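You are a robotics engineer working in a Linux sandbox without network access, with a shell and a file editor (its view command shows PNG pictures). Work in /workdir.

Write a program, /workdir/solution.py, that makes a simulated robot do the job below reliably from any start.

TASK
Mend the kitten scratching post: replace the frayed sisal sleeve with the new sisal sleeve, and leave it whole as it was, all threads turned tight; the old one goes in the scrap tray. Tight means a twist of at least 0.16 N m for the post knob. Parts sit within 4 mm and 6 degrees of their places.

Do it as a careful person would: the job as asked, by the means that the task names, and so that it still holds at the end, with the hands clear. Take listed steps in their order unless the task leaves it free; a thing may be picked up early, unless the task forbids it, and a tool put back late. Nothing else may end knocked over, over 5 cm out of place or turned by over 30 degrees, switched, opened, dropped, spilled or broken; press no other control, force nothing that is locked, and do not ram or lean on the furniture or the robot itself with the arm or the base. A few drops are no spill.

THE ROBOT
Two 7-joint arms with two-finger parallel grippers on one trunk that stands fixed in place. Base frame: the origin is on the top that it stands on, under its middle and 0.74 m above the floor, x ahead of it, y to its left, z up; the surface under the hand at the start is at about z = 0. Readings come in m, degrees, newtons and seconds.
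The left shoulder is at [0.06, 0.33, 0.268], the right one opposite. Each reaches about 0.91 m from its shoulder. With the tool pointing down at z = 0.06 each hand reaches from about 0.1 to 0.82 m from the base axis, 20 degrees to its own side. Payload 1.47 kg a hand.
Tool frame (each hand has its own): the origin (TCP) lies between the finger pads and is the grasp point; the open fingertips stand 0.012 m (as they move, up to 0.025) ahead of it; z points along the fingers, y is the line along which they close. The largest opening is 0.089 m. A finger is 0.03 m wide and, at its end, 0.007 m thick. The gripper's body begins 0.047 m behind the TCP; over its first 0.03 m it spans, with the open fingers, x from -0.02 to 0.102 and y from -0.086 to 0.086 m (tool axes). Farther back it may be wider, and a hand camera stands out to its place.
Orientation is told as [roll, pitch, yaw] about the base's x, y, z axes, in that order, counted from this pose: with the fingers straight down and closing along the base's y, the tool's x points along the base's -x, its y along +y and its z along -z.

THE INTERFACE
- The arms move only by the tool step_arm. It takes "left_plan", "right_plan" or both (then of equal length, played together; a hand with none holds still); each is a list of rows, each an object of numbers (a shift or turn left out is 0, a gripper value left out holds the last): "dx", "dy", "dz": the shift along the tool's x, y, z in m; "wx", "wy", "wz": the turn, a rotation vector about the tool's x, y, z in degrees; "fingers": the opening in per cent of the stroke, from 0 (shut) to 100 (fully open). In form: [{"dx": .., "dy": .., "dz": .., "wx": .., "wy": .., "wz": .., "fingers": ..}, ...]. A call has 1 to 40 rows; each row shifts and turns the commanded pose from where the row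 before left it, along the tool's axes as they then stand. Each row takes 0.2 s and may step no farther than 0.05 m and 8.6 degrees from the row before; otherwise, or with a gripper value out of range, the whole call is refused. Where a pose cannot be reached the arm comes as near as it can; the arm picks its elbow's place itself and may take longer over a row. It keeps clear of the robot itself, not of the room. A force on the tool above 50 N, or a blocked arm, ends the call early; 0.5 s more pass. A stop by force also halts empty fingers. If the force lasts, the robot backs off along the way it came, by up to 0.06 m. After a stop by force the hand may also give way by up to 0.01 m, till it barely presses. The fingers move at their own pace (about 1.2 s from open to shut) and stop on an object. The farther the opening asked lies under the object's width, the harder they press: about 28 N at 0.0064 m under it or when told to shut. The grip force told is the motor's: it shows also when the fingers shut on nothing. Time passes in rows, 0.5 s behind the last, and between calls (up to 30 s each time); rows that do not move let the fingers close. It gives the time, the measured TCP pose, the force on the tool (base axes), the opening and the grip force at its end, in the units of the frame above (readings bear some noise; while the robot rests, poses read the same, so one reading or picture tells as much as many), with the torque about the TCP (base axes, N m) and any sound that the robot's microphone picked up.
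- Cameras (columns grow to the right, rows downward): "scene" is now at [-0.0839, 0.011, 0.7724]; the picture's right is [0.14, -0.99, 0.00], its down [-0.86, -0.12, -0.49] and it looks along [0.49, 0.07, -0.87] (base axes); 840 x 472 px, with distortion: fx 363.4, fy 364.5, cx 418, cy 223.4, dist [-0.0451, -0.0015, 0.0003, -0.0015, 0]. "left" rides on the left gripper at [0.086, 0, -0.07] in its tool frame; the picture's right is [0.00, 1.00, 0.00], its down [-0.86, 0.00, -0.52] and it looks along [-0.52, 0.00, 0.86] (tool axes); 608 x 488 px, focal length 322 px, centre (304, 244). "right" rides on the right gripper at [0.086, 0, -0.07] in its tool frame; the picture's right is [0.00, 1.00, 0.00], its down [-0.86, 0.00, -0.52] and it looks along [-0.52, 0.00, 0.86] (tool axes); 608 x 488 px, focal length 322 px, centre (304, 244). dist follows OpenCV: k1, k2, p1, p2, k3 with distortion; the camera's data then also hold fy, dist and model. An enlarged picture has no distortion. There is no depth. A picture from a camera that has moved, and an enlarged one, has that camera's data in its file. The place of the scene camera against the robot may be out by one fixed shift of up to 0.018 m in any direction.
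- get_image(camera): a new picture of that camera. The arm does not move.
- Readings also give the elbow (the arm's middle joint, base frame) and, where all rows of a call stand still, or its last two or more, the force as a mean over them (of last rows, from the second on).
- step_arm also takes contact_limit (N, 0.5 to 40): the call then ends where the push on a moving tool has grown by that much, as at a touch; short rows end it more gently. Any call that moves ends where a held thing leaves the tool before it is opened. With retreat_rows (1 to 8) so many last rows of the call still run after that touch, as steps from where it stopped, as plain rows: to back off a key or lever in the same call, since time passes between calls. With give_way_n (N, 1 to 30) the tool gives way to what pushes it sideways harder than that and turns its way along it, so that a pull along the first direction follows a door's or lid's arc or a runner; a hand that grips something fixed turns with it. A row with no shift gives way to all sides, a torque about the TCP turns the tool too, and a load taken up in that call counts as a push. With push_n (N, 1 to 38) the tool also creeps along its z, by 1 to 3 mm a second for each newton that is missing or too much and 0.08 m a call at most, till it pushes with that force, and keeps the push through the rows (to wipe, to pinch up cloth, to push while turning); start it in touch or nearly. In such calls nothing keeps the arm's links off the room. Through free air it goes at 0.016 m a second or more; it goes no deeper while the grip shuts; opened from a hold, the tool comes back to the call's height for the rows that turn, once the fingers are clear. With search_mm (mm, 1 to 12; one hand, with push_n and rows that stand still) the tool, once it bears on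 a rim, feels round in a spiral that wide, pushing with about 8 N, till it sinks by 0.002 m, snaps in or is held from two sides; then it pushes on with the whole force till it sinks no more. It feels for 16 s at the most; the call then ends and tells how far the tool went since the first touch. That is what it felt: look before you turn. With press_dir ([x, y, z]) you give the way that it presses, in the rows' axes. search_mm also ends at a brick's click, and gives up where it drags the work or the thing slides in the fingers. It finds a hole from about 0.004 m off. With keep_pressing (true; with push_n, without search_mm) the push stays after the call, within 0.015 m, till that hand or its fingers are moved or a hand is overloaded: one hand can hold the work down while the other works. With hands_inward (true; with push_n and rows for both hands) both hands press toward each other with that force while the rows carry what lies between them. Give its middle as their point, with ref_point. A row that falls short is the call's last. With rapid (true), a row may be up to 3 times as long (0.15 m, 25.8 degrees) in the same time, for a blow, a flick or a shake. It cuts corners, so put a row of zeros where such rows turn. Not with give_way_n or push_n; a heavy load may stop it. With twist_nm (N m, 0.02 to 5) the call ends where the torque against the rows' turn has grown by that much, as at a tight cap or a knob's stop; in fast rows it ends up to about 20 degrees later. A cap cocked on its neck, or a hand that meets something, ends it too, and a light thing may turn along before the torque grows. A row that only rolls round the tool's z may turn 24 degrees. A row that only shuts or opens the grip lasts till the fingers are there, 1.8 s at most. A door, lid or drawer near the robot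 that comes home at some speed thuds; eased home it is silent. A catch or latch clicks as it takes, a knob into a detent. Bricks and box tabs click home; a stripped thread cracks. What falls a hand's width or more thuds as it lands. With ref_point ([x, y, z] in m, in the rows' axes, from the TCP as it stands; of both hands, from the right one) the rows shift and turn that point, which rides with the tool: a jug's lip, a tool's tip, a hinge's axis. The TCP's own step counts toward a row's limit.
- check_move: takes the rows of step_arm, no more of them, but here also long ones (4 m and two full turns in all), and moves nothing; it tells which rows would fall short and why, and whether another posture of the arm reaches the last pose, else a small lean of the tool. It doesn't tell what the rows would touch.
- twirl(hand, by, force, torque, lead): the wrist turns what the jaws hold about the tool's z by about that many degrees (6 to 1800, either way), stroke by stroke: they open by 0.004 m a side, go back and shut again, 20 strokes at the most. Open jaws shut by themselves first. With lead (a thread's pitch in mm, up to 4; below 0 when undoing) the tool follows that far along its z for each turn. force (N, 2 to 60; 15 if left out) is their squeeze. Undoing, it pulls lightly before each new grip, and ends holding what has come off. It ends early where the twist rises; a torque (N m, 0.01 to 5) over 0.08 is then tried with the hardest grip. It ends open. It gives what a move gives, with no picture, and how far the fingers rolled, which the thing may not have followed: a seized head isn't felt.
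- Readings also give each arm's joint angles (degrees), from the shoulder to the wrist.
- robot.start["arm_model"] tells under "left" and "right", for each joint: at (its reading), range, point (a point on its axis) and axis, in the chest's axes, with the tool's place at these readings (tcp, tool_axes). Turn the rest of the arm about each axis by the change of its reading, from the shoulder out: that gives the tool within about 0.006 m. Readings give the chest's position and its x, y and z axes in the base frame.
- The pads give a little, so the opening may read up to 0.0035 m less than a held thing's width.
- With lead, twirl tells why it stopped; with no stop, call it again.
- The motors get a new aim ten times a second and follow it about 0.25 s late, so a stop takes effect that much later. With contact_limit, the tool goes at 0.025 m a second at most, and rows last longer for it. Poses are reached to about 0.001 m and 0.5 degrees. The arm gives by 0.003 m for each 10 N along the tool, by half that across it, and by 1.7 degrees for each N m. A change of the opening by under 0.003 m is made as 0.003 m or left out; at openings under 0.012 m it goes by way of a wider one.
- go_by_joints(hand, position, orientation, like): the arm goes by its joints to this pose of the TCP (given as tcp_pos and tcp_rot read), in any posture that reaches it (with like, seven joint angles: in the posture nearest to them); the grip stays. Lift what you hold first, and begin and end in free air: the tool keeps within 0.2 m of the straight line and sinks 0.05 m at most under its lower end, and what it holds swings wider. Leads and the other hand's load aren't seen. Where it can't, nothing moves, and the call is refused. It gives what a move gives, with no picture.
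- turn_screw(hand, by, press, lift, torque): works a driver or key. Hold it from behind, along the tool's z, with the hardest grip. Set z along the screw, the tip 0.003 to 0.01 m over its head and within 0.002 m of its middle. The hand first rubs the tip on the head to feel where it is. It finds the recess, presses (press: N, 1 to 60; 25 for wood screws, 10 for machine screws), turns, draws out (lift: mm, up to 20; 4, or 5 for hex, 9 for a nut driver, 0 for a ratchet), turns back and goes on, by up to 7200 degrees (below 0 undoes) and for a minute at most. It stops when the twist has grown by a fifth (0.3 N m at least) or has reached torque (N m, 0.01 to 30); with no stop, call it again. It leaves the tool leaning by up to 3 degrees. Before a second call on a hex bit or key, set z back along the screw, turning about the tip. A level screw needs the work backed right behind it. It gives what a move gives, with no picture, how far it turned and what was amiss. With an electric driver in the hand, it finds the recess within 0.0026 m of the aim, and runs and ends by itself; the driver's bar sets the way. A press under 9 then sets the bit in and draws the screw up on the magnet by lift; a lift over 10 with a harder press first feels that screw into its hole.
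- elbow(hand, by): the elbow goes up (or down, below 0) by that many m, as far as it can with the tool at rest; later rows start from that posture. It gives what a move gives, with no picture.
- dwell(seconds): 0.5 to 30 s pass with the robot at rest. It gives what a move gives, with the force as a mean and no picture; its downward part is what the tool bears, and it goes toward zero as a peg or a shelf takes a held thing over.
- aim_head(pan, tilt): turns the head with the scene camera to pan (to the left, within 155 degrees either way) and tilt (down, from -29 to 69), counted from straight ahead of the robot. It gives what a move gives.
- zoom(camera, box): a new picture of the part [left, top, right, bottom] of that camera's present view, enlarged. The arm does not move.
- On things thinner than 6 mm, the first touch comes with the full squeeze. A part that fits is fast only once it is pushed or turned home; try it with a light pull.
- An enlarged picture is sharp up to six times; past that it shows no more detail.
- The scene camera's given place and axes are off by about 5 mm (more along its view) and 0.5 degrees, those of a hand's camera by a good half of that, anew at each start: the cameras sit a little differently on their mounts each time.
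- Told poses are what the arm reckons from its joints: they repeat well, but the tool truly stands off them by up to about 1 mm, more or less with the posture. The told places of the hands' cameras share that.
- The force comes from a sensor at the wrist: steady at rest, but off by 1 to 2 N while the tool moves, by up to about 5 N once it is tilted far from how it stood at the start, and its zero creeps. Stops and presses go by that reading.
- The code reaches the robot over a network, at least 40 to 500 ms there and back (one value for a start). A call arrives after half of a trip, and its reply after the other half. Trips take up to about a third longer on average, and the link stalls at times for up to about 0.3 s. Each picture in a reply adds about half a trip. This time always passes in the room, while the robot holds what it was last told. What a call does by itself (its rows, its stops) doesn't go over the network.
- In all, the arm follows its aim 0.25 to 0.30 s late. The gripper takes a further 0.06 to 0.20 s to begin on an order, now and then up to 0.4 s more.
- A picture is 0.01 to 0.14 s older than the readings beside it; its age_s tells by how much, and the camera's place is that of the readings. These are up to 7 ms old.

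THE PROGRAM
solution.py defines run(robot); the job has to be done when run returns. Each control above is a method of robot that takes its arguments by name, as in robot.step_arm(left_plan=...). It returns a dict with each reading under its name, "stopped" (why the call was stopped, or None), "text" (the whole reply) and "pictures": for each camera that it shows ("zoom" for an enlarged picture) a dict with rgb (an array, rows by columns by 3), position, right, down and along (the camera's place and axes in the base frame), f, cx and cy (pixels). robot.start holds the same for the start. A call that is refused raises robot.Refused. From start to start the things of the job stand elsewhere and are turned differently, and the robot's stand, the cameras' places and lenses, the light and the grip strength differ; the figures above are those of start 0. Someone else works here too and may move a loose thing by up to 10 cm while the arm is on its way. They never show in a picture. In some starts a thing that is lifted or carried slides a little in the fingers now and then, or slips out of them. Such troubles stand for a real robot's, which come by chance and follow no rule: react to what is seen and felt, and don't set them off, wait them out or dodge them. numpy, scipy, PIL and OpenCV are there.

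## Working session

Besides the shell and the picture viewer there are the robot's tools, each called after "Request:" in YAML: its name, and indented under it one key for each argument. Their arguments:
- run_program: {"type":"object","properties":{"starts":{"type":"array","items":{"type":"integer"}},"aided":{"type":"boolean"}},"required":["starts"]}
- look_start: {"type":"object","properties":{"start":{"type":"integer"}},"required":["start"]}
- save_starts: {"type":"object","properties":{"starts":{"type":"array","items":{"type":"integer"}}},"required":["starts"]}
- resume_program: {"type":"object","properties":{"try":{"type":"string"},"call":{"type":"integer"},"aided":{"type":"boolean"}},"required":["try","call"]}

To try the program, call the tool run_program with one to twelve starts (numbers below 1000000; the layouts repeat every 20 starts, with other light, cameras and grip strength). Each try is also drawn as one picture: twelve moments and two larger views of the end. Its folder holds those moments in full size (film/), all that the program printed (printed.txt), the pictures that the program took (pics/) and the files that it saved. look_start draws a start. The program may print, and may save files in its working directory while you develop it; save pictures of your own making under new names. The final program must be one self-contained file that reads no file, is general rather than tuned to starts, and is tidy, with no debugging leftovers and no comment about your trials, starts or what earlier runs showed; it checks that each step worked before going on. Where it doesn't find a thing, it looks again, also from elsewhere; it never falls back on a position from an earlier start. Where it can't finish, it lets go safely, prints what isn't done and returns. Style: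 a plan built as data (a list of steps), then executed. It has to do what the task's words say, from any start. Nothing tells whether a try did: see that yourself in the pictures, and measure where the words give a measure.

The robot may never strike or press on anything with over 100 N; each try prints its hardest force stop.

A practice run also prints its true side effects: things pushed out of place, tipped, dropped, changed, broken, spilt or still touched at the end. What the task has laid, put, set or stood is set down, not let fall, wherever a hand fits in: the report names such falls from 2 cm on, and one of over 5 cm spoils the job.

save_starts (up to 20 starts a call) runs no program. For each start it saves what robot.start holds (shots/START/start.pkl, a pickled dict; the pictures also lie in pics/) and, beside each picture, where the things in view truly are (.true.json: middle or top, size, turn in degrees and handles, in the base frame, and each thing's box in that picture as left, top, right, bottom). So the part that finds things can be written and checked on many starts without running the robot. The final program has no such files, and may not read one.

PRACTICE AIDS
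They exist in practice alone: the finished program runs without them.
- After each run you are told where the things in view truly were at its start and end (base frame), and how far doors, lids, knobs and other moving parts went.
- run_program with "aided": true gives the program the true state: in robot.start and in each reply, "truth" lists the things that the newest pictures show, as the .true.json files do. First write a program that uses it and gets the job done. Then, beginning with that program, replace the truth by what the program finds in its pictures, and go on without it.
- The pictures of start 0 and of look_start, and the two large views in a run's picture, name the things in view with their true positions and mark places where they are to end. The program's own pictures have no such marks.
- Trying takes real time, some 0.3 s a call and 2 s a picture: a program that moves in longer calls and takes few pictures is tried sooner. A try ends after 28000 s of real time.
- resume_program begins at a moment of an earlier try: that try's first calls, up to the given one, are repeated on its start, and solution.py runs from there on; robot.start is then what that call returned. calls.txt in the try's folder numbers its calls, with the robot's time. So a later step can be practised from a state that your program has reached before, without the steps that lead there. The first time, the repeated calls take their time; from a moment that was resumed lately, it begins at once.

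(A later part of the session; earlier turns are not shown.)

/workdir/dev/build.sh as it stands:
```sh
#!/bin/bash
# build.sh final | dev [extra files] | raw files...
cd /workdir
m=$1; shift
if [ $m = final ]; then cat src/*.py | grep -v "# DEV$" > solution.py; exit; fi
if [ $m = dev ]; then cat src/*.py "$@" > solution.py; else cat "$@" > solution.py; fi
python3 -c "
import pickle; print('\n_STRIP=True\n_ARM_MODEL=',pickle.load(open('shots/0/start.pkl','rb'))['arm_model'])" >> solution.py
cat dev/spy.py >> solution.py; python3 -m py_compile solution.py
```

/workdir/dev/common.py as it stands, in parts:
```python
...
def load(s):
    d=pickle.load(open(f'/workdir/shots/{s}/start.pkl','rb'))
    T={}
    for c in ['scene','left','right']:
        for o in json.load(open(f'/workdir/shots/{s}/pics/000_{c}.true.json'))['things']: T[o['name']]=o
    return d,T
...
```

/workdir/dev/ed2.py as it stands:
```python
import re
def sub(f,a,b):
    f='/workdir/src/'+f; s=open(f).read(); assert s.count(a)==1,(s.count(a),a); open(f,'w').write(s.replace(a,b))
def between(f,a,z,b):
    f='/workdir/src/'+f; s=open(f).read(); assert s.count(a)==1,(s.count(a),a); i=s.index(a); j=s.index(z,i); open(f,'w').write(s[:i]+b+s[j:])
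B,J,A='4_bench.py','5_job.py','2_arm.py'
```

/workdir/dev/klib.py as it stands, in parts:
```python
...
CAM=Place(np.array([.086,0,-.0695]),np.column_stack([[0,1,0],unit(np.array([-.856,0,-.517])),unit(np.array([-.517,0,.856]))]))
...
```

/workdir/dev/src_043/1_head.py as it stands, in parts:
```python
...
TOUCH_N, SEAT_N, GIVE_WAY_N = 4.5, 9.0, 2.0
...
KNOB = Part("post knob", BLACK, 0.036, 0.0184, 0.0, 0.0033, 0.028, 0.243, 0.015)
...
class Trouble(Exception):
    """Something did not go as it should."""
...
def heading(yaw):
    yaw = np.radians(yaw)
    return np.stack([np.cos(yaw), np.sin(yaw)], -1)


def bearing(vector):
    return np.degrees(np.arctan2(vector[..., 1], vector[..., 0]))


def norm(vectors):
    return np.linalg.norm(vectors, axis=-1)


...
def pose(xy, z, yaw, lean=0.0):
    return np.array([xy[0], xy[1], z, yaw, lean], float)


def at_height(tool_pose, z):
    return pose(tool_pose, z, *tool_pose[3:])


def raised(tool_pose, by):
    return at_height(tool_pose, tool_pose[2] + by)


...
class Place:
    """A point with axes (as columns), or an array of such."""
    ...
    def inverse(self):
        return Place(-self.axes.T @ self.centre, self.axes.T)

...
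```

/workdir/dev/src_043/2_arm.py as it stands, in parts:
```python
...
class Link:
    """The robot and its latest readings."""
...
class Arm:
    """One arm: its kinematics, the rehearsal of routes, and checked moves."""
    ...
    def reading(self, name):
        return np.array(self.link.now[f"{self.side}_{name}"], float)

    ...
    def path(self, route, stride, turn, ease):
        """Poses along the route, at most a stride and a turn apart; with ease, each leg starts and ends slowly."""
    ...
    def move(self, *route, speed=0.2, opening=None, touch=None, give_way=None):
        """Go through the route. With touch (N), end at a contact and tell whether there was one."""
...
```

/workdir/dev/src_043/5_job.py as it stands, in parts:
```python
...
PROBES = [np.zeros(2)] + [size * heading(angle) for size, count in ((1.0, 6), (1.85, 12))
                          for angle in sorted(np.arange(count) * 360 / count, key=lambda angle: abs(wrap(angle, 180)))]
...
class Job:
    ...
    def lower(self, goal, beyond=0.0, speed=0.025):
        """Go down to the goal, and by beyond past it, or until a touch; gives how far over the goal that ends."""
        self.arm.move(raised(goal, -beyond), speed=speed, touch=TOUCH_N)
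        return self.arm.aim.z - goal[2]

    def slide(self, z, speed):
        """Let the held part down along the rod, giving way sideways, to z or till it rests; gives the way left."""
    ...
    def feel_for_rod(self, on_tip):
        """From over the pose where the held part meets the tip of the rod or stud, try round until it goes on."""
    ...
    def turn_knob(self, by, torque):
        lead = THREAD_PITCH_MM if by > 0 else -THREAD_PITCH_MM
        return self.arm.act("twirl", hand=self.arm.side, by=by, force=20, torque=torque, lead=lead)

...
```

View /tmp/m.png

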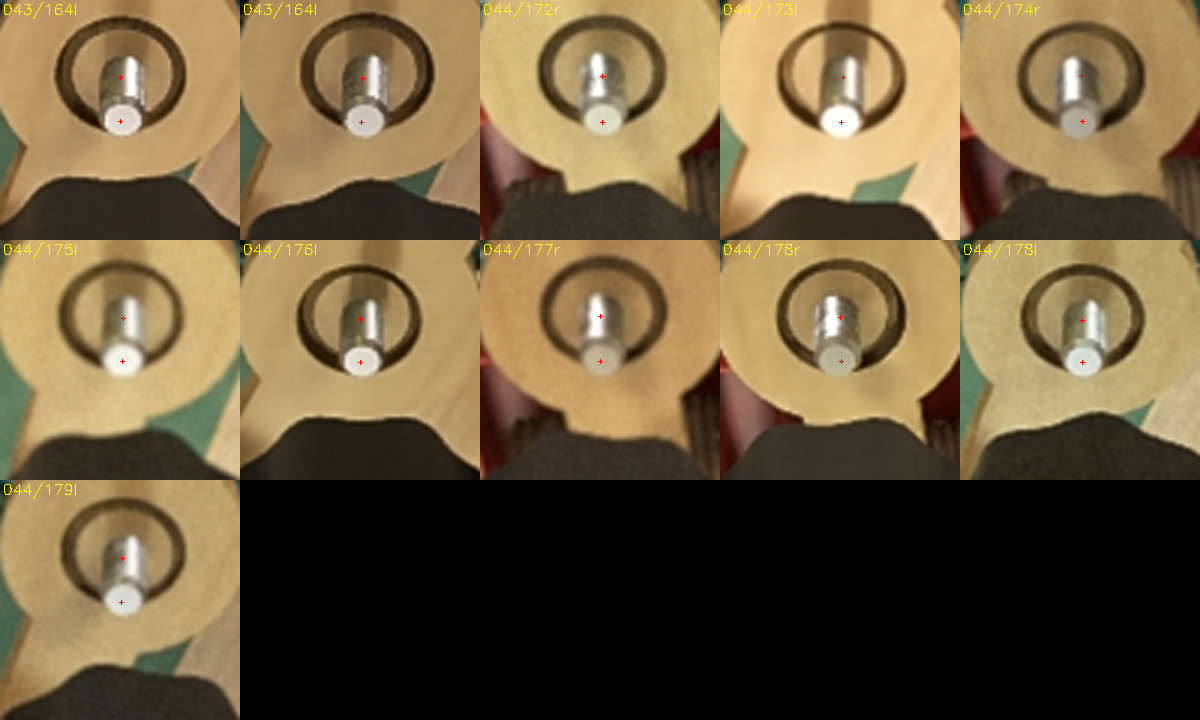

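```bash
cd /workdir && cat > dev/v_lean.py <<'E'
exec(open('/workdir/dev/klib.py').read())
for r in sys.argv[1:]:
  for d in sorted(glob.glob(f'/workdir/runs/{r}_start*')):
    if not os.path.isdir(d+'/pics'): continue
    calls=[l.split() for l in open(d+'/calls.txt')]
    tw=[int(c[0].strip(':.')) if c[0].strip(':.').isdigit() else int(c[1].strip(':.')) for c in calls if c[3]=='twirl']
    names=sorted(f[:-5] for f in os.listdir(d+'/pics') if f.endswith('json') and ('left' in f or 'right' in f))
    def tool(x):
        p=json.load(open(f'{d}/pics/{x}.json')); return Place(np.array(p['position']),np.column_stack([p[k] for k in('right','down','along')]))@CAM.inverse()
    late=[t for t in tw if t>150]
    if not late: continue
    before=[n for n in names if int(n[:3])<late[0]][-1]; after=[n for n in names if int(n[:3])>late[0]][0]
    a,b=tool(before),tool(after)
    print(d.split('/')[-1],before,after,'tilt %.1f -> %.1f'%(180-a.tilt,180-b.tilt),'shift',np.round(1000*(b.centre-a.centre)@a.axes,1))
E
head -3 runs/044_start178/calls.txt; python3 dev/v_lean.py 040 043 044
```

```text
1 0.3 s check_move
2 8.4 s step_arm
3 8.8 s check_move
044_start172 279_right 290_right tilt 0.0 -> 0.2 shift [ 0.5 -0.2 24. ]
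044_start173 255_left 267_left tilt 0.0 -> 0.6 shift [-1.1  0.1 24.4]
044_start174 293_right 335_right tilt 0.2 -> 0.6 shift [-0.1  0.2  8.6]
044_start175 263_left 275_left tilt 0.3 -> 0.9 shift [-0.4 -0.9 22.6]
044_start176 304_left 307_left tilt 0.4 -> 0.7 shift [316.  -19.8 183.6]
044_start177 273_right 284_right tilt 1.3 -> 0.7 shift [ 0.   0.5 23.2]
044_start178 356_right 362_left tilt 0.0 -> 0.8 shift [-0.7  0.6 -1.9]
044_start179 303_left 315_left tilt 0.0 -> 0.4 shift [-0.1  0.4 25.2]
```

```bash
cd /workdir && cat > dev/v_lean2.py <<'E'
exec(open('/workdir/dev/klib.py').read())
d='/workdir/runs/044_start178'
names=sorted(f[:-5] for f in os.listdir(d+'/pics') if f.endswith('json') and ('left' in f or 'right' in f))
for x in names:
    if int(x[:3])<260: continue
    p=json.load(open(f'{d}/pics/{x}.json')); t=Place(np.array(p['position']),np.column_stack([p[k] for k in('right','down','along')]))@CAM.inverse()
    print(x,np.round(t.centre,4),'tilt %.1f'%(180-t.tilt),round(t.yaw))
E
python3 dev/v_lean2.py; cat runs/044_start178/printed.txt | tail -8
```

```text
268_right [0.289 0.069 0.289] tilt 0.4 91
269_right [0.289 0.069 0.289] tilt 0.7 91
272_right [ 0.425 -0.09   0.103] tilt 0.0 1
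275_right [ 0.424 -0.09   0.028] tilt 0.0 -4
277_right [ 0.424 -0.09   0.028] tilt 0.0 -4
279_right [ 0.424 -0.09   0.091] tilt 0.6 -4
282_right [0.289 0.07  0.322] tilt 0.6 80
284_right [0.289 0.07  0.322] tilt 0.0 80
347_right [0.286 0.07  0.307] tilt 0.5 81
349_right [0.286 0.069 0.308] tilt 0.6 81
356_right [ 0.424 -0.194  0.103] tilt 0.0 0
362_left [ 0.423 -0.195  0.105] tilt 0.8 -8
366_left [ 0.424 -0.196  0.03 ] tilt 0.0 -6
368_left [ 0.424 -0.196  0.03 ] tilt 0.0 -6
370_left [ 0.424 -0.196  0.091] tilt 0.0 -6
373_left [0.289 0.069 0.325] tilt 0.8 -68
375_left [0.289 0.069 0.325] tilt 0.8 -68
390_left [0.288 0.071 0.311] tilt 0.4 167
391_left [0.288 0.071 0.311] tilt 0.4 167
screw the post knob on tight: the post knob does not find the rod
The scratching post is mended.
```

```bash
cd /workdir && python3 - <<'E'
import cv2,numpy as np
d='runs/044_start178/pics/'
T=[]
for n in ['272_right','275_right','277_right','284_right','347_right','362_left','366_left','368_left','375_left','390_left']:
    im=cv2.imread(d+n+'.png')[170:420,180:430].copy(); cv2.putText(im,n,(2,14),0,.5,(0,255,255),1); T.append(im)
cv2.imwrite('/tmp/m.png',np.vstack([np.hstack(T[:5]),np.hstack(T[5:])]))
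E
```

```text
(no output)
```

View /tmp/m.png

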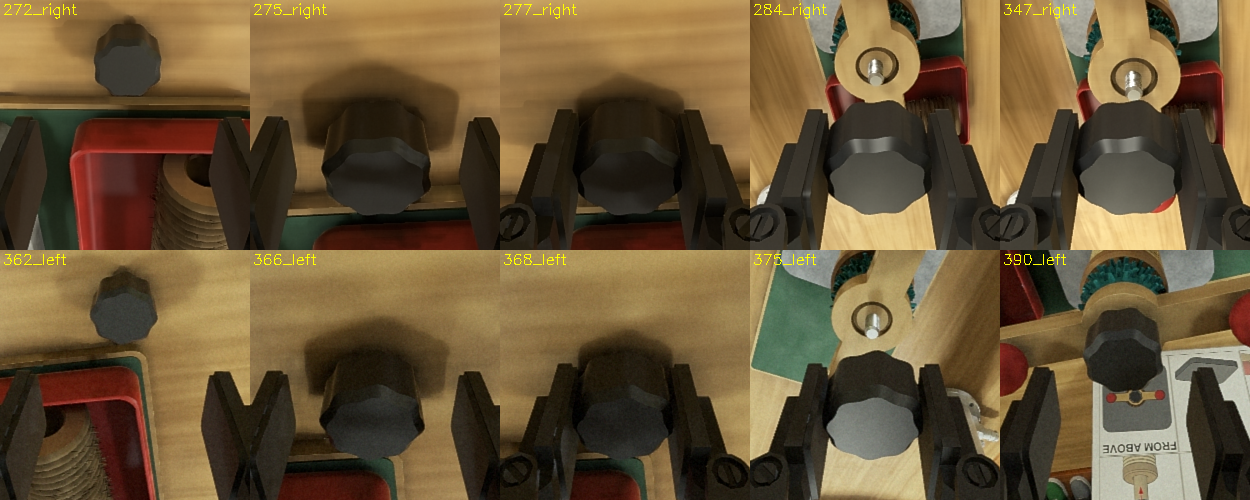

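```bash
cd /workdir && cat dev/spy.py; sed -n '/def act/,$p' src/2_arm.py; sed -n 278,292p runs/044_start178/calls.txt | tr '\n' ';'
```

```text
# ---- dev wrapper
import pickle as _pk, io as _io, contextlib as _cl, traceback as _tb, time as _tm
class _Spy:
    def __init__(s,r):
        s.r=r; s.Refused=r.Refused; s.start=r.start; s.T={}; s.tag=''; s.n=0; s.log=[]; s.now=r.start; s.note(r.start)
        if 'arm_model' not in s.start: s.start=dict(s.start,arm_model=_ARM_MODEL)
    def note(s,o):
        for t in o.get('truth') or []:
            old=s.T.get(t['name']); s.T[t['name']]=t
            k=lambda t:(t.get('centre',t.get('top')),t['yaw'],t.get('tilt'))
            if old and (max(abs(a-b) for a,b in zip(k(old)[0],k(t)[0]))>.0005 or abs(wrap(old['yaw']-t['yaw']))>.5 or old.get('tilt')!=t.get('tilt')): print('      T',t['name'],*k(t))
    def __getattr__(s,name):
        def f(**k):
            o=getattr(s.r,name)(**k); s.n+=1
            if 'left_tcp_pos' in o:
                s.now=o; h=k.get('hand') or ('left' if 'left_plan' in k else 'right')
                ex=[l for l in o['text'].split('\n') if not l.startswith(('left','right','chest','head','t:','stopped'))]
                print(f"   #{s.n} {name[:5]} {h[0]} t{o['t']}",o[h+'_tcp_pos'],o[h+'_tcp_rot'],'F',o[h+'_wrist_force'],'w',o[h+'_width'],o[h+'_grasp_force'],'q',[round(x) for x in o[h+'_joint angles']],(o['stopped'] or '').replace('the force on the tool changed by as much as was asked','TOUCH').split(';')[0],*ex)
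            elif name=='check_move': print(f'   #{s.n} check',o['text'][:150])
            else:
                print(f'   #{s.n} pic{len(s.log)}',k,s.tag)
            s.note(o)
            for p in (o.get('pictures') or {}).values():
                s.log.append(dict(tag=s.tag,n=s.n,args=k,cam={a:b for a,b in p.items() if a!='rgb'},truth=dict(s.T),seen=[t['name'] for t in o.get('truth') or []],now={a:b for a,b in s.now.items() if a not in('pictures','text','truth')}))
            if _STRIP: o={a:b for a,b in o.items() if a!='truth'}
            return o
        return f
_run=run
def run(robot):
    global SPY
    SPY=spy=_Spy(robot); buf=_io.StringIO(); t0=_tm.time()
    try:
        with _cl.redirect_stdout(buf):
            try: _run(spy)
            except Exception: print('CRASH',_tb.format_exc())
    finally:
        open('log.txt','w').write(buf.getvalue()); _pk.dump(spy.log,open('pics.pkl','wb'))
        print('\n'.join(l[:200] for l in buf.getvalue().split('\n') if l and not l.startswith(('  ','==')))[-130:], 'real %d s'%(_tm.time()-t0))
    def act(self, name, **arguments):
        """A call after which the commanded pose is known only from the readings; gives why it stopped."""
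        stopped = self.link.call(name, **arguments)["stopped"] or ""
        self.aim = self.tool
        return stopped

    def move(self, *route, speed=0.2, opening=None, touch=None, give_way=None):
        """Go through the route. With touch (N), end at a contact and tell whether there was one."""
        poses = self.path(route, 0.2 * speed, 8.0, ease=touch is None)
        options = {name: force for name, force in (("contact_limit", touch), ("give_way_n", give_way)) if force}
        for first in range(0, len(poses), 40):
            batch, start = poses[first:first + 40], self.aim
            rows = self.rows(batch)
            if opening is not None:
                rows[0]["fingers"] = min(100.0, 100 * opening / STROKE)
            stopped = self.act("step_arm", **{f"{self.side}_plan": rows}, **options)
            if "left the tool" in stopped:
                raise Slipped("the part has left the fingers")
            if touch and "as was asked" in stopped:
                return True
            if stopped:
                raise Trouble(f"the {self.side} arm {stopped}")
            if not give_way:
                self.arrive(Place(batch[-1][:3], tool_axes(*batch[-1][3:])), norm(batch[-1][:3] - start.centre))
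        return False

    def arrive(self, wanted, way):
        """Check that the tool is where it was sent; only what exceeds the arm's slack counts as a change of aim."""
        off, askew = self.tool.centre - wanted.centre, Rotation.from_matrix(wanted.axes.T @ self.tool.axes).as_rotvec()
        if norm(off) > 0.004 + 0.01 * way or norm(askew) > np.radians(2):
            raise Trouble(f"the {self.side} arm fell short of its pose")
        share = max(0.25, 1 - 0.0006 / max(norm(off), 0.0006))
        self.aim = Place(wanted.centre + share * off, wanted.axes @ Rotation.from_rotvec(0.25 * askew).as_matrix())

    @property
    def twisted(self):
        """Whether the upper arm or the forearm has rolled round toward its stop."""
        return abs(self.reading("joint angles")[[2, 4]]).max() > 110

    def untwist(self):
        """Take the plainest posture for the present pose, which has to be in free air."""
        angles = self.reading("joint angles")
        plain = [wrap(angles[0] + angles[2]), 0.0, 0.0, 90.0, 0.0, 90.0, 0.0]
        self.act("go_by_joints", hand=self.side, position=self.reading("tcp_pos").tolist(),
                 orientation=self.reading("tcp_rot").tolist(), like=np.array(plain).tolist())

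    @property
    def squeezes(self):
        return self.reading("grasp_force") >= 8

    def fingers(self, opening):
        """Drive the jaws to this opening."""
        rows = [{"fingers": min(100.0, 100 * opening / STROKE)}]
        if self.link.call("step_arm", **{f"{self.side}_plan": rows})["stopped"]:
            self.aim = self.tool


278 841.9 s step_arm;279 843.4 s step_arm;280 844.5 s step_arm;281 846.6 s step_arm;282 848.1 s step_arm;283 849.1 s step_arm;284 851.4 s step_arm;285 852.9 s step_arm;286 854.0 s step_arm;287 855.8 s step_arm;288 857.3 s step_arm;289 858.6 s step_arm;290 860.6 s step_arm;291 862.1 s step_arm;292 863.4 s step_arm;
```

```bash
cd /workdir && python3 - <<'E'
import re
for d in ('044_start178','043_start170','043_start160','043_start167'):
    L=[l.split() for l in open(f'runs/{d}/calls.txt')]
    c=''.join({'step_arm':'s','twirl':'t','get_image':'g','check_move':'c'}.get(l[3],'o') for l in L)
    for m in re.finditer(r'ggg(s{40,}g|s{10,}t)',c):
        i=m.start(); print(d,'last step before looks: call',L[i-1][0],c[i-1],[round(float(b[1])-float(a[1]),1) for a,b in zip(L[i+2:m.end()-1],L[i+3:m.end()])][:40])
E
cat > dev/t2.py <<'E'

def run(robot):
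    link = Link(robot); side = 'right' if link.now['right_width'] < .05 else 'left'; arm = Arm(link, side)
    p0 = arm.pose; p0[4] = 0
    out = []
    def probe(dx, dy, how):
        p = pose(p0[:2] + np.array([dx, dy]) / 1000, .289, p0[3], 0)
        arm.move(at_height(p, arm.aim.z), speed=.06); arm.move(p, speed=.025, touch=TOUCH_N)
        if how == 'plain': arm.move(at_height(p, .275), speed=.008, touch=TOUCH_N)
        t = arm.tool; f = arm.reading('wrist_force')
        print('  P', how, dx, dy, 'at', np.round(1000 * (t.xy - p0[:2]), 1), 'z %.4f' % t.z, f)
        arm.move(at_height(arm.pose, .289), speed=.02)
    for dy in (0, 1, -1, 2, -2):
        for dx in (0, -1, 1, -2, 2):
            probe(dx, dy, 'plain')
    robot.get_image(camera=side)
E
bash dev/build.sh dev dev/t2.py
```

```text
044_start178 last step before looks: call 259 s [4.5, 2.2, 1.1, 2.3, 1.5, 1.1, 2.1, 1.5, 1.1, 1.9, 1.5, 1.1, 2.0, 1.5, 1.0, 1.9, 1.5, 1.1, 2.1, 1.5, 1.0, 2.3, 1.5, 1.1, 1.8, 1.5, 1.3, 2.0, 1.5, 1.3, 2.0, 1.5, 1.1, 2.1, 1.5, 1.0, 2.0, 1.5, 1.1, 2.1]
043_start170 last step before looks: call 271 s [3.0, 2.1, 0.8, 1.8, 1.3, 0.8, 2.1, 1.2, 0.9, 1.5, 1.3, 0.8, 2.1, 1.2, 0.8, 1.7, 1.2, 0.8, 1.8, 1.3, 0.8, 1.9, 1.2, 0.8, 2.2, 65.9]
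043_start160 last step before looks: call 278 s [3.1, 2.0, 0.8, 1.8, 1.2, 0.9, 1.8, 1.2, 0.8, 1.6, 1.2, 0.8, 1.6, 1.3, 0.7, 1.8, 1.2, 0.8, 2.3, 66.7]
043_start167 last step before looks: call 264 s [3.3, 2.2, 0.9, 2.0, 1.3, 0.9, 1.9, 1.4, 0.9, 1.9, 1.3, 0.9, 2.7, 66.8]
```

Request:
resume_program:
  try: "044_start178"
  call: 263
  aided: true

```text
start 178: the program ran to its end; ended at 966 s after 101 calls; force stops 0; side effects: claw knob is still touched; picture: runs/046_start178/film.png
truly, at the start (base frame, m): new sisal sleeve middle [0.25, 0.217, 0.085], turned 65.0 degrees; oak ring middle [0.29, 0.07, 0.19], turned -90.0 degrees; grooming brush ring middle [0.29, 0.07, 0.213], turned -90.0 degrees; toy arm middle [0.29, 0.07, 0.248], turned -90.0 degrees; post knob middle [0.29, 0.07, 0.257], turned -90.0 degrees; frayed sisal sleeve middle [0.29, 0.07, 0.107], turned -90.0 degrees; scrap tray inside top [0.29, -0.128, 0.014], turned -90.0 degrees
truly, at the end (base frame, m): new sisal sleeve middle [0.29, 0.07, 0.107], turned 80.0 degrees; oak ring middle [0.29, 0.07, 0.19], turned -93.0 degrees; grooming brush ring middle [0.289, 0.07, 0.213], turned 124.0 degrees; toy arm middle [0.29, 0.07, 0.248], turned -90.0 degrees; post knob middle [0.293, 0.068, 0.274], turned 91.0 degrees; frayed sisal sleeve middle [0.291, -0.138, 0.04], turned -90.0 degrees; scrap tray inside top [0.29, -0.128, 0.014], turned -90.0 degrees; kitten post foot middle [0.29, 0.07, 0.133], turned -90.0 degrees; mending board middle [0.29, 0.07, 0.005], turned -90.0 degrees; scrap tray middle [0.29, -0.128, 0.026], turned -90.0 degrees; scratching post leaflet middle [0.595, 0.174, 0.133], turned -98.0 degrees
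 real 209 s
```

```bash
cd /workdir && grep '^  P' runs/046_start178/log.txt; head -5 runs/046_start178/log.txt | cut -c1-150
```

```text
  P plain 0 0 at [-0.6  0.3] z 0.2831 [-1.1 -0.3 -0.2]
  P plain -1 0 at [-1.5  0.2] z 0.2787 [-0.6  0.6  0.8]
  P plain 1 0 at [0.1 0.3] z 0.2840 [-0.9 -0.5  0.7]
  P plain -2 0 at [-1.4  0.1] z 0.2787 [-0.1  0.3  0.8]
  P plain 2 0 at [2.  0.1] z 0.2851 [-0.9  0.   0.8]
  P plain 0 1 at [-0.2  1.1] z 0.2841 [-1.4 -0.3  0.6]
  P plain -1 1 at [-1.   0.9] z 0.2833 [-0.8 -0.7  0.3]
  P plain 1 1 at [0.4 0.8] z 0.2845 [-1.4 -0.5  0.6]
  P plain -2 1 at [-1.6  1. ] z 0.2831 [-0.4 -0.1 -0.3]
  P plain 2 1 at [2.2 1.1] z 0.2854 [-0.8 -0.2  1. ]
  P plain 0 -1 at [-1.3  0.2] z 0.2789 [-0.6  3.2  0.6]
  P plain -1 -1 at [-1.4 -0.2] z 0.2788 [0.1 3.4 0.4]
  P plain 1 -1 at [ 1.6 -1.5] z 0.2854 [-0.5  0.   0.8]
  P plain -2 -1 at [-1.5 -0.4] z 0.2789 [1.7 2.7 0. ]
  P plain 2 -1 at [ 1.3 -1.4] z 0.2853 [-0.5 -0.2  1.4]
  P plain 0 2 at [0.3 2.1] z 0.2853 [-0.6 -0.1  1.1]
  P plain -1 2 at [-0.7  1.5] z 0.2848 [-0.7 -0.3  0.8]
  P plain 1 2 at [1. 2.] z 0.2853 [-0.7 -0.1  1. ]
  P plain -2 2 at [-2.5  1.6] z 0.2847 [-0.5 -0.7  0.5]
  P plain 2 2 at [2.4 2.3] z 0.2853 [-0.5  0.2  0.7]
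  P plain 0 -2 at [-0.6 -1.2] z 0.2842 [-1.3  2.7  0.8]
  P plain -1 -2 at [-1.4 -1. ] z 0.2823 [-0.8  3.5 -1.2]
  P plain 1 -2 at [ 1.  -2.2] z 0.2854 [-1.  -0.2  1.2]
  P plain -2 -2 at [-1.4 -0.6] z 0.2789 [ 1.7  4.3 -2.4]
  P plain 2 -2 at [ 2.1 -2.3] z 0.2853 [-0.9  0.1  0.9]
   #1 step_ r t819.1 [0.2902, 0.0691, 0.322] [0.0, 0.1, -99.9] F [-0.5, -0.1, -0.3] w 0.0376 27.1 q [41, -4, 19, 106, 1, 78, -21] 
   #2 step_ r t821.4 [0.2897, 0.0694, 0.2895] [0.0, 0.0, -99.9] F [-0.3, 0.2, 0.1] w 0.0376 26.9 q [41, -4, 19, 111, 1, 73, -21] 
      T post knob [0.291, 0.07, 0.275] 85.0 0
   #3 step_ r t823.6 [0.2895, 0.0694, 0.2831] [0.0, 0.0, -99.9] F [-1.1, -0.3, -0.2] w 0.0376 26.9 q [41, -4, 19, 112, 1, 72, -21] stopped in row 7 (r
      T grooming brush ring [0.29, 0.07, 0.213] 124.0 0
```

```bash
cd /workdir && cat > dev/t2.py <<'E'

def run(robot):
    link = Link(robot); side = 'right' if link.now['right_width'] < .05 else 'left'; arm = Arm(link, side)
    p0 = arm.pose; p0[4] = 0; p0[0] -= .0014
    def probe(dx, dy, how):
        p = pose(p0[:2] + np.array([dx, dy]) / 1000, .289, p0[3], 0)
        arm.move(at_height(p, arm.aim.z), speed=.06); arm.move(p, speed=.025, touch=TOUCH_N)
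        s = np.round(1000 * (arm.tool.xy - p0[:2]), 1); Z = []
        for _ in range(6):
            before = arm.aim.z
            touched = arm.move(at_height(arm.pose, .276), speed=how[2], touch=how[0], give_way=how[1]); Z.append(round(arm.aim.z, 4))
            if not touched or before - arm.aim.z < .0015: break
        t = arm.tool; f = arm.reading('wrist_force')
        print('  P', how, 'from', s, 'at', np.round(1000 * (t.xy - p0[:2]), 1), *Z, f, 'tilt %.1f' % (180 - t.tilt))
        arm.move(at_height(arm.pose, .289), speed=.02)
    for how in ((9, 2, .008), (6, 1, .004)):
        for dx, dy in ((1.4, 0), (0, 1.5), (2, 1), (-2.2, 0), (0, -2.5), (2, -2), (0, 3.5), (-4.5, 0)):
            probe(dx, dy, how)
    robot.get_image(camera=side)
E
bash dev/build.sh dev dev/t2.py
```

```text
(no output)
```

Request:
resume_program:
  try: "044_start178"
  call: 263
  aided: true

```text
start 178: the program ran to its end; ended at 824 s after 3 calls; force stops 0; side effects: claw knob is still touched; picture: runs/047_start178/film.png
truly, at the start (base frame, m): new sisal sleeve middle [0.25, 0.217, 0.085], turned 65.0 degrees; oak ring middle [0.29, 0.07, 0.19], turned -90.0 degrees; grooming brush ring middle [0.29, 0.07, 0.213], turned -90.0 degrees; toy arm middle [0.29, 0.07, 0.248], turned -90.0 degrees; post knob middle [0.29, 0.07, 0.257], turned -90.0 degrees; frayed sisal sleeve middle [0.29, 0.07, 0.107], turned -90.0 degrees; scrap tray inside top [0.29, -0.128, 0.014], turned -90.0 degrees
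truly, at the end (base frame, m): new sisal sleeve middle [0.29, 0.071, 0.107], turned 80.0 degrees; oak ring middle [0.29, 0.07, 0.19], turned -93.0 degrees; grooming brush ring middle [0.29, 0.07, 0.213], turned 124.0 degrees; toy arm middle [0.291, 0.07, 0.248], turned -90.0 degrees; post knob middle [0.29, 0.07, 0.269], turned 85.0 degrees; frayed sisal sleeve middle [0.291, -0.138, 0.04], turned -90.0 degrees; scrap tray inside top [0.29, -0.128, 0.014], turned -90.0 degrees; kitten post foot middle [0.29, 0.07, 0.133], turned -90.0 degrees; mending board middle [0.29, 0.07, 0.005], turned -90.0 degrees; scrap tray middle [0.29, -0.128, 0.026], turned -90.0 degrees; scratching post leaflet middle [0.595, 0.174, 0.133], turned -98.0 degrees
CRASH Traceback (most recent call last):
TypeError: type numpy.ndarray doesn't define __round__ method real 8 s
```

```bash
cd /workdir && grep -E '^  P|T kitten' runs/047_start178/log.txt
```

```text
(no output)
```

```bash
cd /workdir && sed -i 's/round(arm.aim.z, 4)/round(float(arm.aim.z), 4)/' dev/t2.py && bash dev/build.sh dev dev/t2.py
```

```text
(no output)
```

Request:
resume_program:
  try: "044_start178"
  call: 263
  aided: true

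```text
start 178: the program ran to its end; ended at 954 s after 81 calls; force stops 0; side effects: claw knob is still touched; picture: runs/048_start178/film.png
truly, at the start (base frame, m): new sisal sleeve middle [0.25, 0.217, 0.085], turned 65.0 degrees; oak ring middle [0.29, 0.07, 0.19], turned -90.0 degrees; grooming brush ring middle [0.29, 0.07, 0.213], turned -90.0 degrees; toy arm middle [0.29, 0.07, 0.248], turned -90.0 degrees; post knob middle [0.29, 0.07, 0.257], turned -90.0 degrees; frayed sisal sleeve middle [0.29, 0.07, 0.107], turned -90.0 degrees; scrap tray inside top [0.29, -0.128, 0.014], turned -90.0 degrees
truly, at the end (base frame, m): new sisal sleeve middle [0.29, 0.071, 0.107], turned 80.0 degrees; oak ring middle [0.291, 0.07, 0.19], turned -93.0 degrees; grooming brush ring middle [0.29, 0.07, 0.213], turned 124.0 degrees; toy arm middle [0.29, 0.07, 0.248], turned -90.0 degrees; post knob middle [0.286, 0.07, 0.274], turned 87.0 degrees; frayed sisal sleeve middle [0.291, -0.137, 0.04], turned -90.0 degrees; scrap tray inside top [0.29, -0.128, 0.014], turned -90.0 degrees; kitten post foot middle [0.29, 0.07, 0.133], turned -90.0 degrees; mending board middle [0.29, 0.07, 0.005], turned -90.0 degrees; scrap tray middle [0.29, -0.128, 0.026], turned -90.0 degrees; scratching post leaflet middle [0.595, 0.174, 0.133], turned -98.0 degrees
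 real 242 s
```

```bash
cd /workdir && grep -E '^  P|T kitten' runs/048_start178/log.txt
```

```text
  P (9, 2, 0.008) from [1.  0.3] at [0.2 0.5] 0.2833 0.279 [-3.9 -2.4  4.4] tilt 0.1
  P (9, 2, 0.008) from [-0.7  1.7] at [0.2 0.8] 0.28 0.2787 [-0.2 -1.1 -1.1] tilt 0.0
  P (9, 2, 0.008) from [1.8 1.4] at [1.3 1.5] 0.2836 0.2836 [-1.3 -0.4  0.4] tilt 0.0
  P (9, 2, 0.008) from [-2.   0.1] at [-0.1  0.4] 0.2788 [3.9 2.9 4.5] tilt 0.2
  P (9, 2, 0.008) from [-0.2 -2.1] at [0.2 0.2] 0.2788 0.2788 [-0.3  2.7  4. ] tilt 0.3
  P (9, 2, 0.008) from [ 1.8 -1.7] at [ 2.2 -1.3] 0.2852 0.2852 [-0.6 -0.1  0.7] tilt 0.2
  P (9, 2, 0.008) from [-0.3  3.6] at [0.1 3.9] 0.2852 0.2852 [-0.8 -0.2  0.9] tilt 0.2
  P (9, 2, 0.008) from [-4.5  0. ] at [-4.3  0.5] 0.2853 0.2853 [-0.9 -0.1  1.1] tilt 0.2
  P (6, 1, 0.004) from [ 1.3 -0.1] at [0.3 0.3] 0.2833 0.2786 [-1.6 -0.8  4. ] tilt 0.1
  P (6, 1, 0.004) from [-0.1  1.9] at [0.2 1.3] 0.2835 0.2836 [-1.1 -0.7  0.9] tilt 0.2
  P (6, 1, 0.004) from [2.5 0.9] at [1.2 0.5] 0.2834 0.2833 [-1.  -0.2  0.5] tilt 0.4
  P (6, 1, 0.004) from [-2.1  0.4] at [0.4 0.2] 0.2837 0.2786 0.2786 [-0.6 -0.8  4.6] tilt 0.2
  P (6, 1, 0.004) from [-0.2 -2.9] at [ 0.2 -2.7] 0.2853 0.2853 [-0.7  0.1  1.1] tilt 0.1
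  P (6, 1, 0.004) from [ 2.3 -2.4] at [ 2.4 -1.7] 0.2852 0.2852 [-0.8 -0.1  1.1] tilt 0.2
  P (6, 1, 0.004) from [-0.2  3.8] at [0.  3.9] 0.2851 0.2851 [-0.7  0.   1.1] tilt 0.2
  P (6, 1, 0.004) from [-4.5  0.5] at [-4.1  0.3] 0.285 0.285 [-0.7  0.1  0.7] tilt 0.3
```

```bash
cd /workdir; grep -h "over seat" runs/03[0258]*/log.txt runs/022*/log.txt | awk '{print $3}' | sort -n | tr '\n' ' '
python3 - <<'E'
exec(open('/workdir/dev/ed2.py').read())
between(J,'    def feel_for_rod(self, on_tip):','    def turn_knob(','''    def feel_for_rod(self, on_tip):
        """From over the pose where the held part meets the tip of the rod or stud, try round until it goes on.

        The knob sinks so little that it first feels how high the tip is, beside its hole.
        """
        spacing, depth = (0.002, 0.009) if self.held is KNOB else (0.0035, 0.02 if self.held.lean else 0.011)
        self.lower(raised(on_tip, 0.003))
        if self.held is KNOB:
            beside = pose(on_tip[:2] + 0.006 * heading(on_tip[3] + 90), *on_tip[2:])
            self.shift_over(beside)
            on_tip = raised(on_tip, self.lower(beside, 0.008, speed=0.008))
        for probe in PROBES:
            if probe.any() or self.held is KNOB:
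                self.shift_over(pose(on_tip[:2] + spacing * norm(probe) * heading(on_tip[3] + bearing(probe)), *on_tip[2:]))
            if self.slide(on_tip[2] - depth, 0.01) < 0.005:
                return
        raise Trouble(f"the {self.held.name} does not find the rod")

''')
E
```

```text
0.22 0.24 0.25 0.27 0.29 0.29 0.3 0.32 0.32 0.34 0.34 0.35 0.36 0.37 0.38 0.38 0.39 0.39 0.4 0.41 0.41 0.43 0.44 0.44 0.45 0.45 0.45 0.46 0.46 0.47 0.47 0.47 
```

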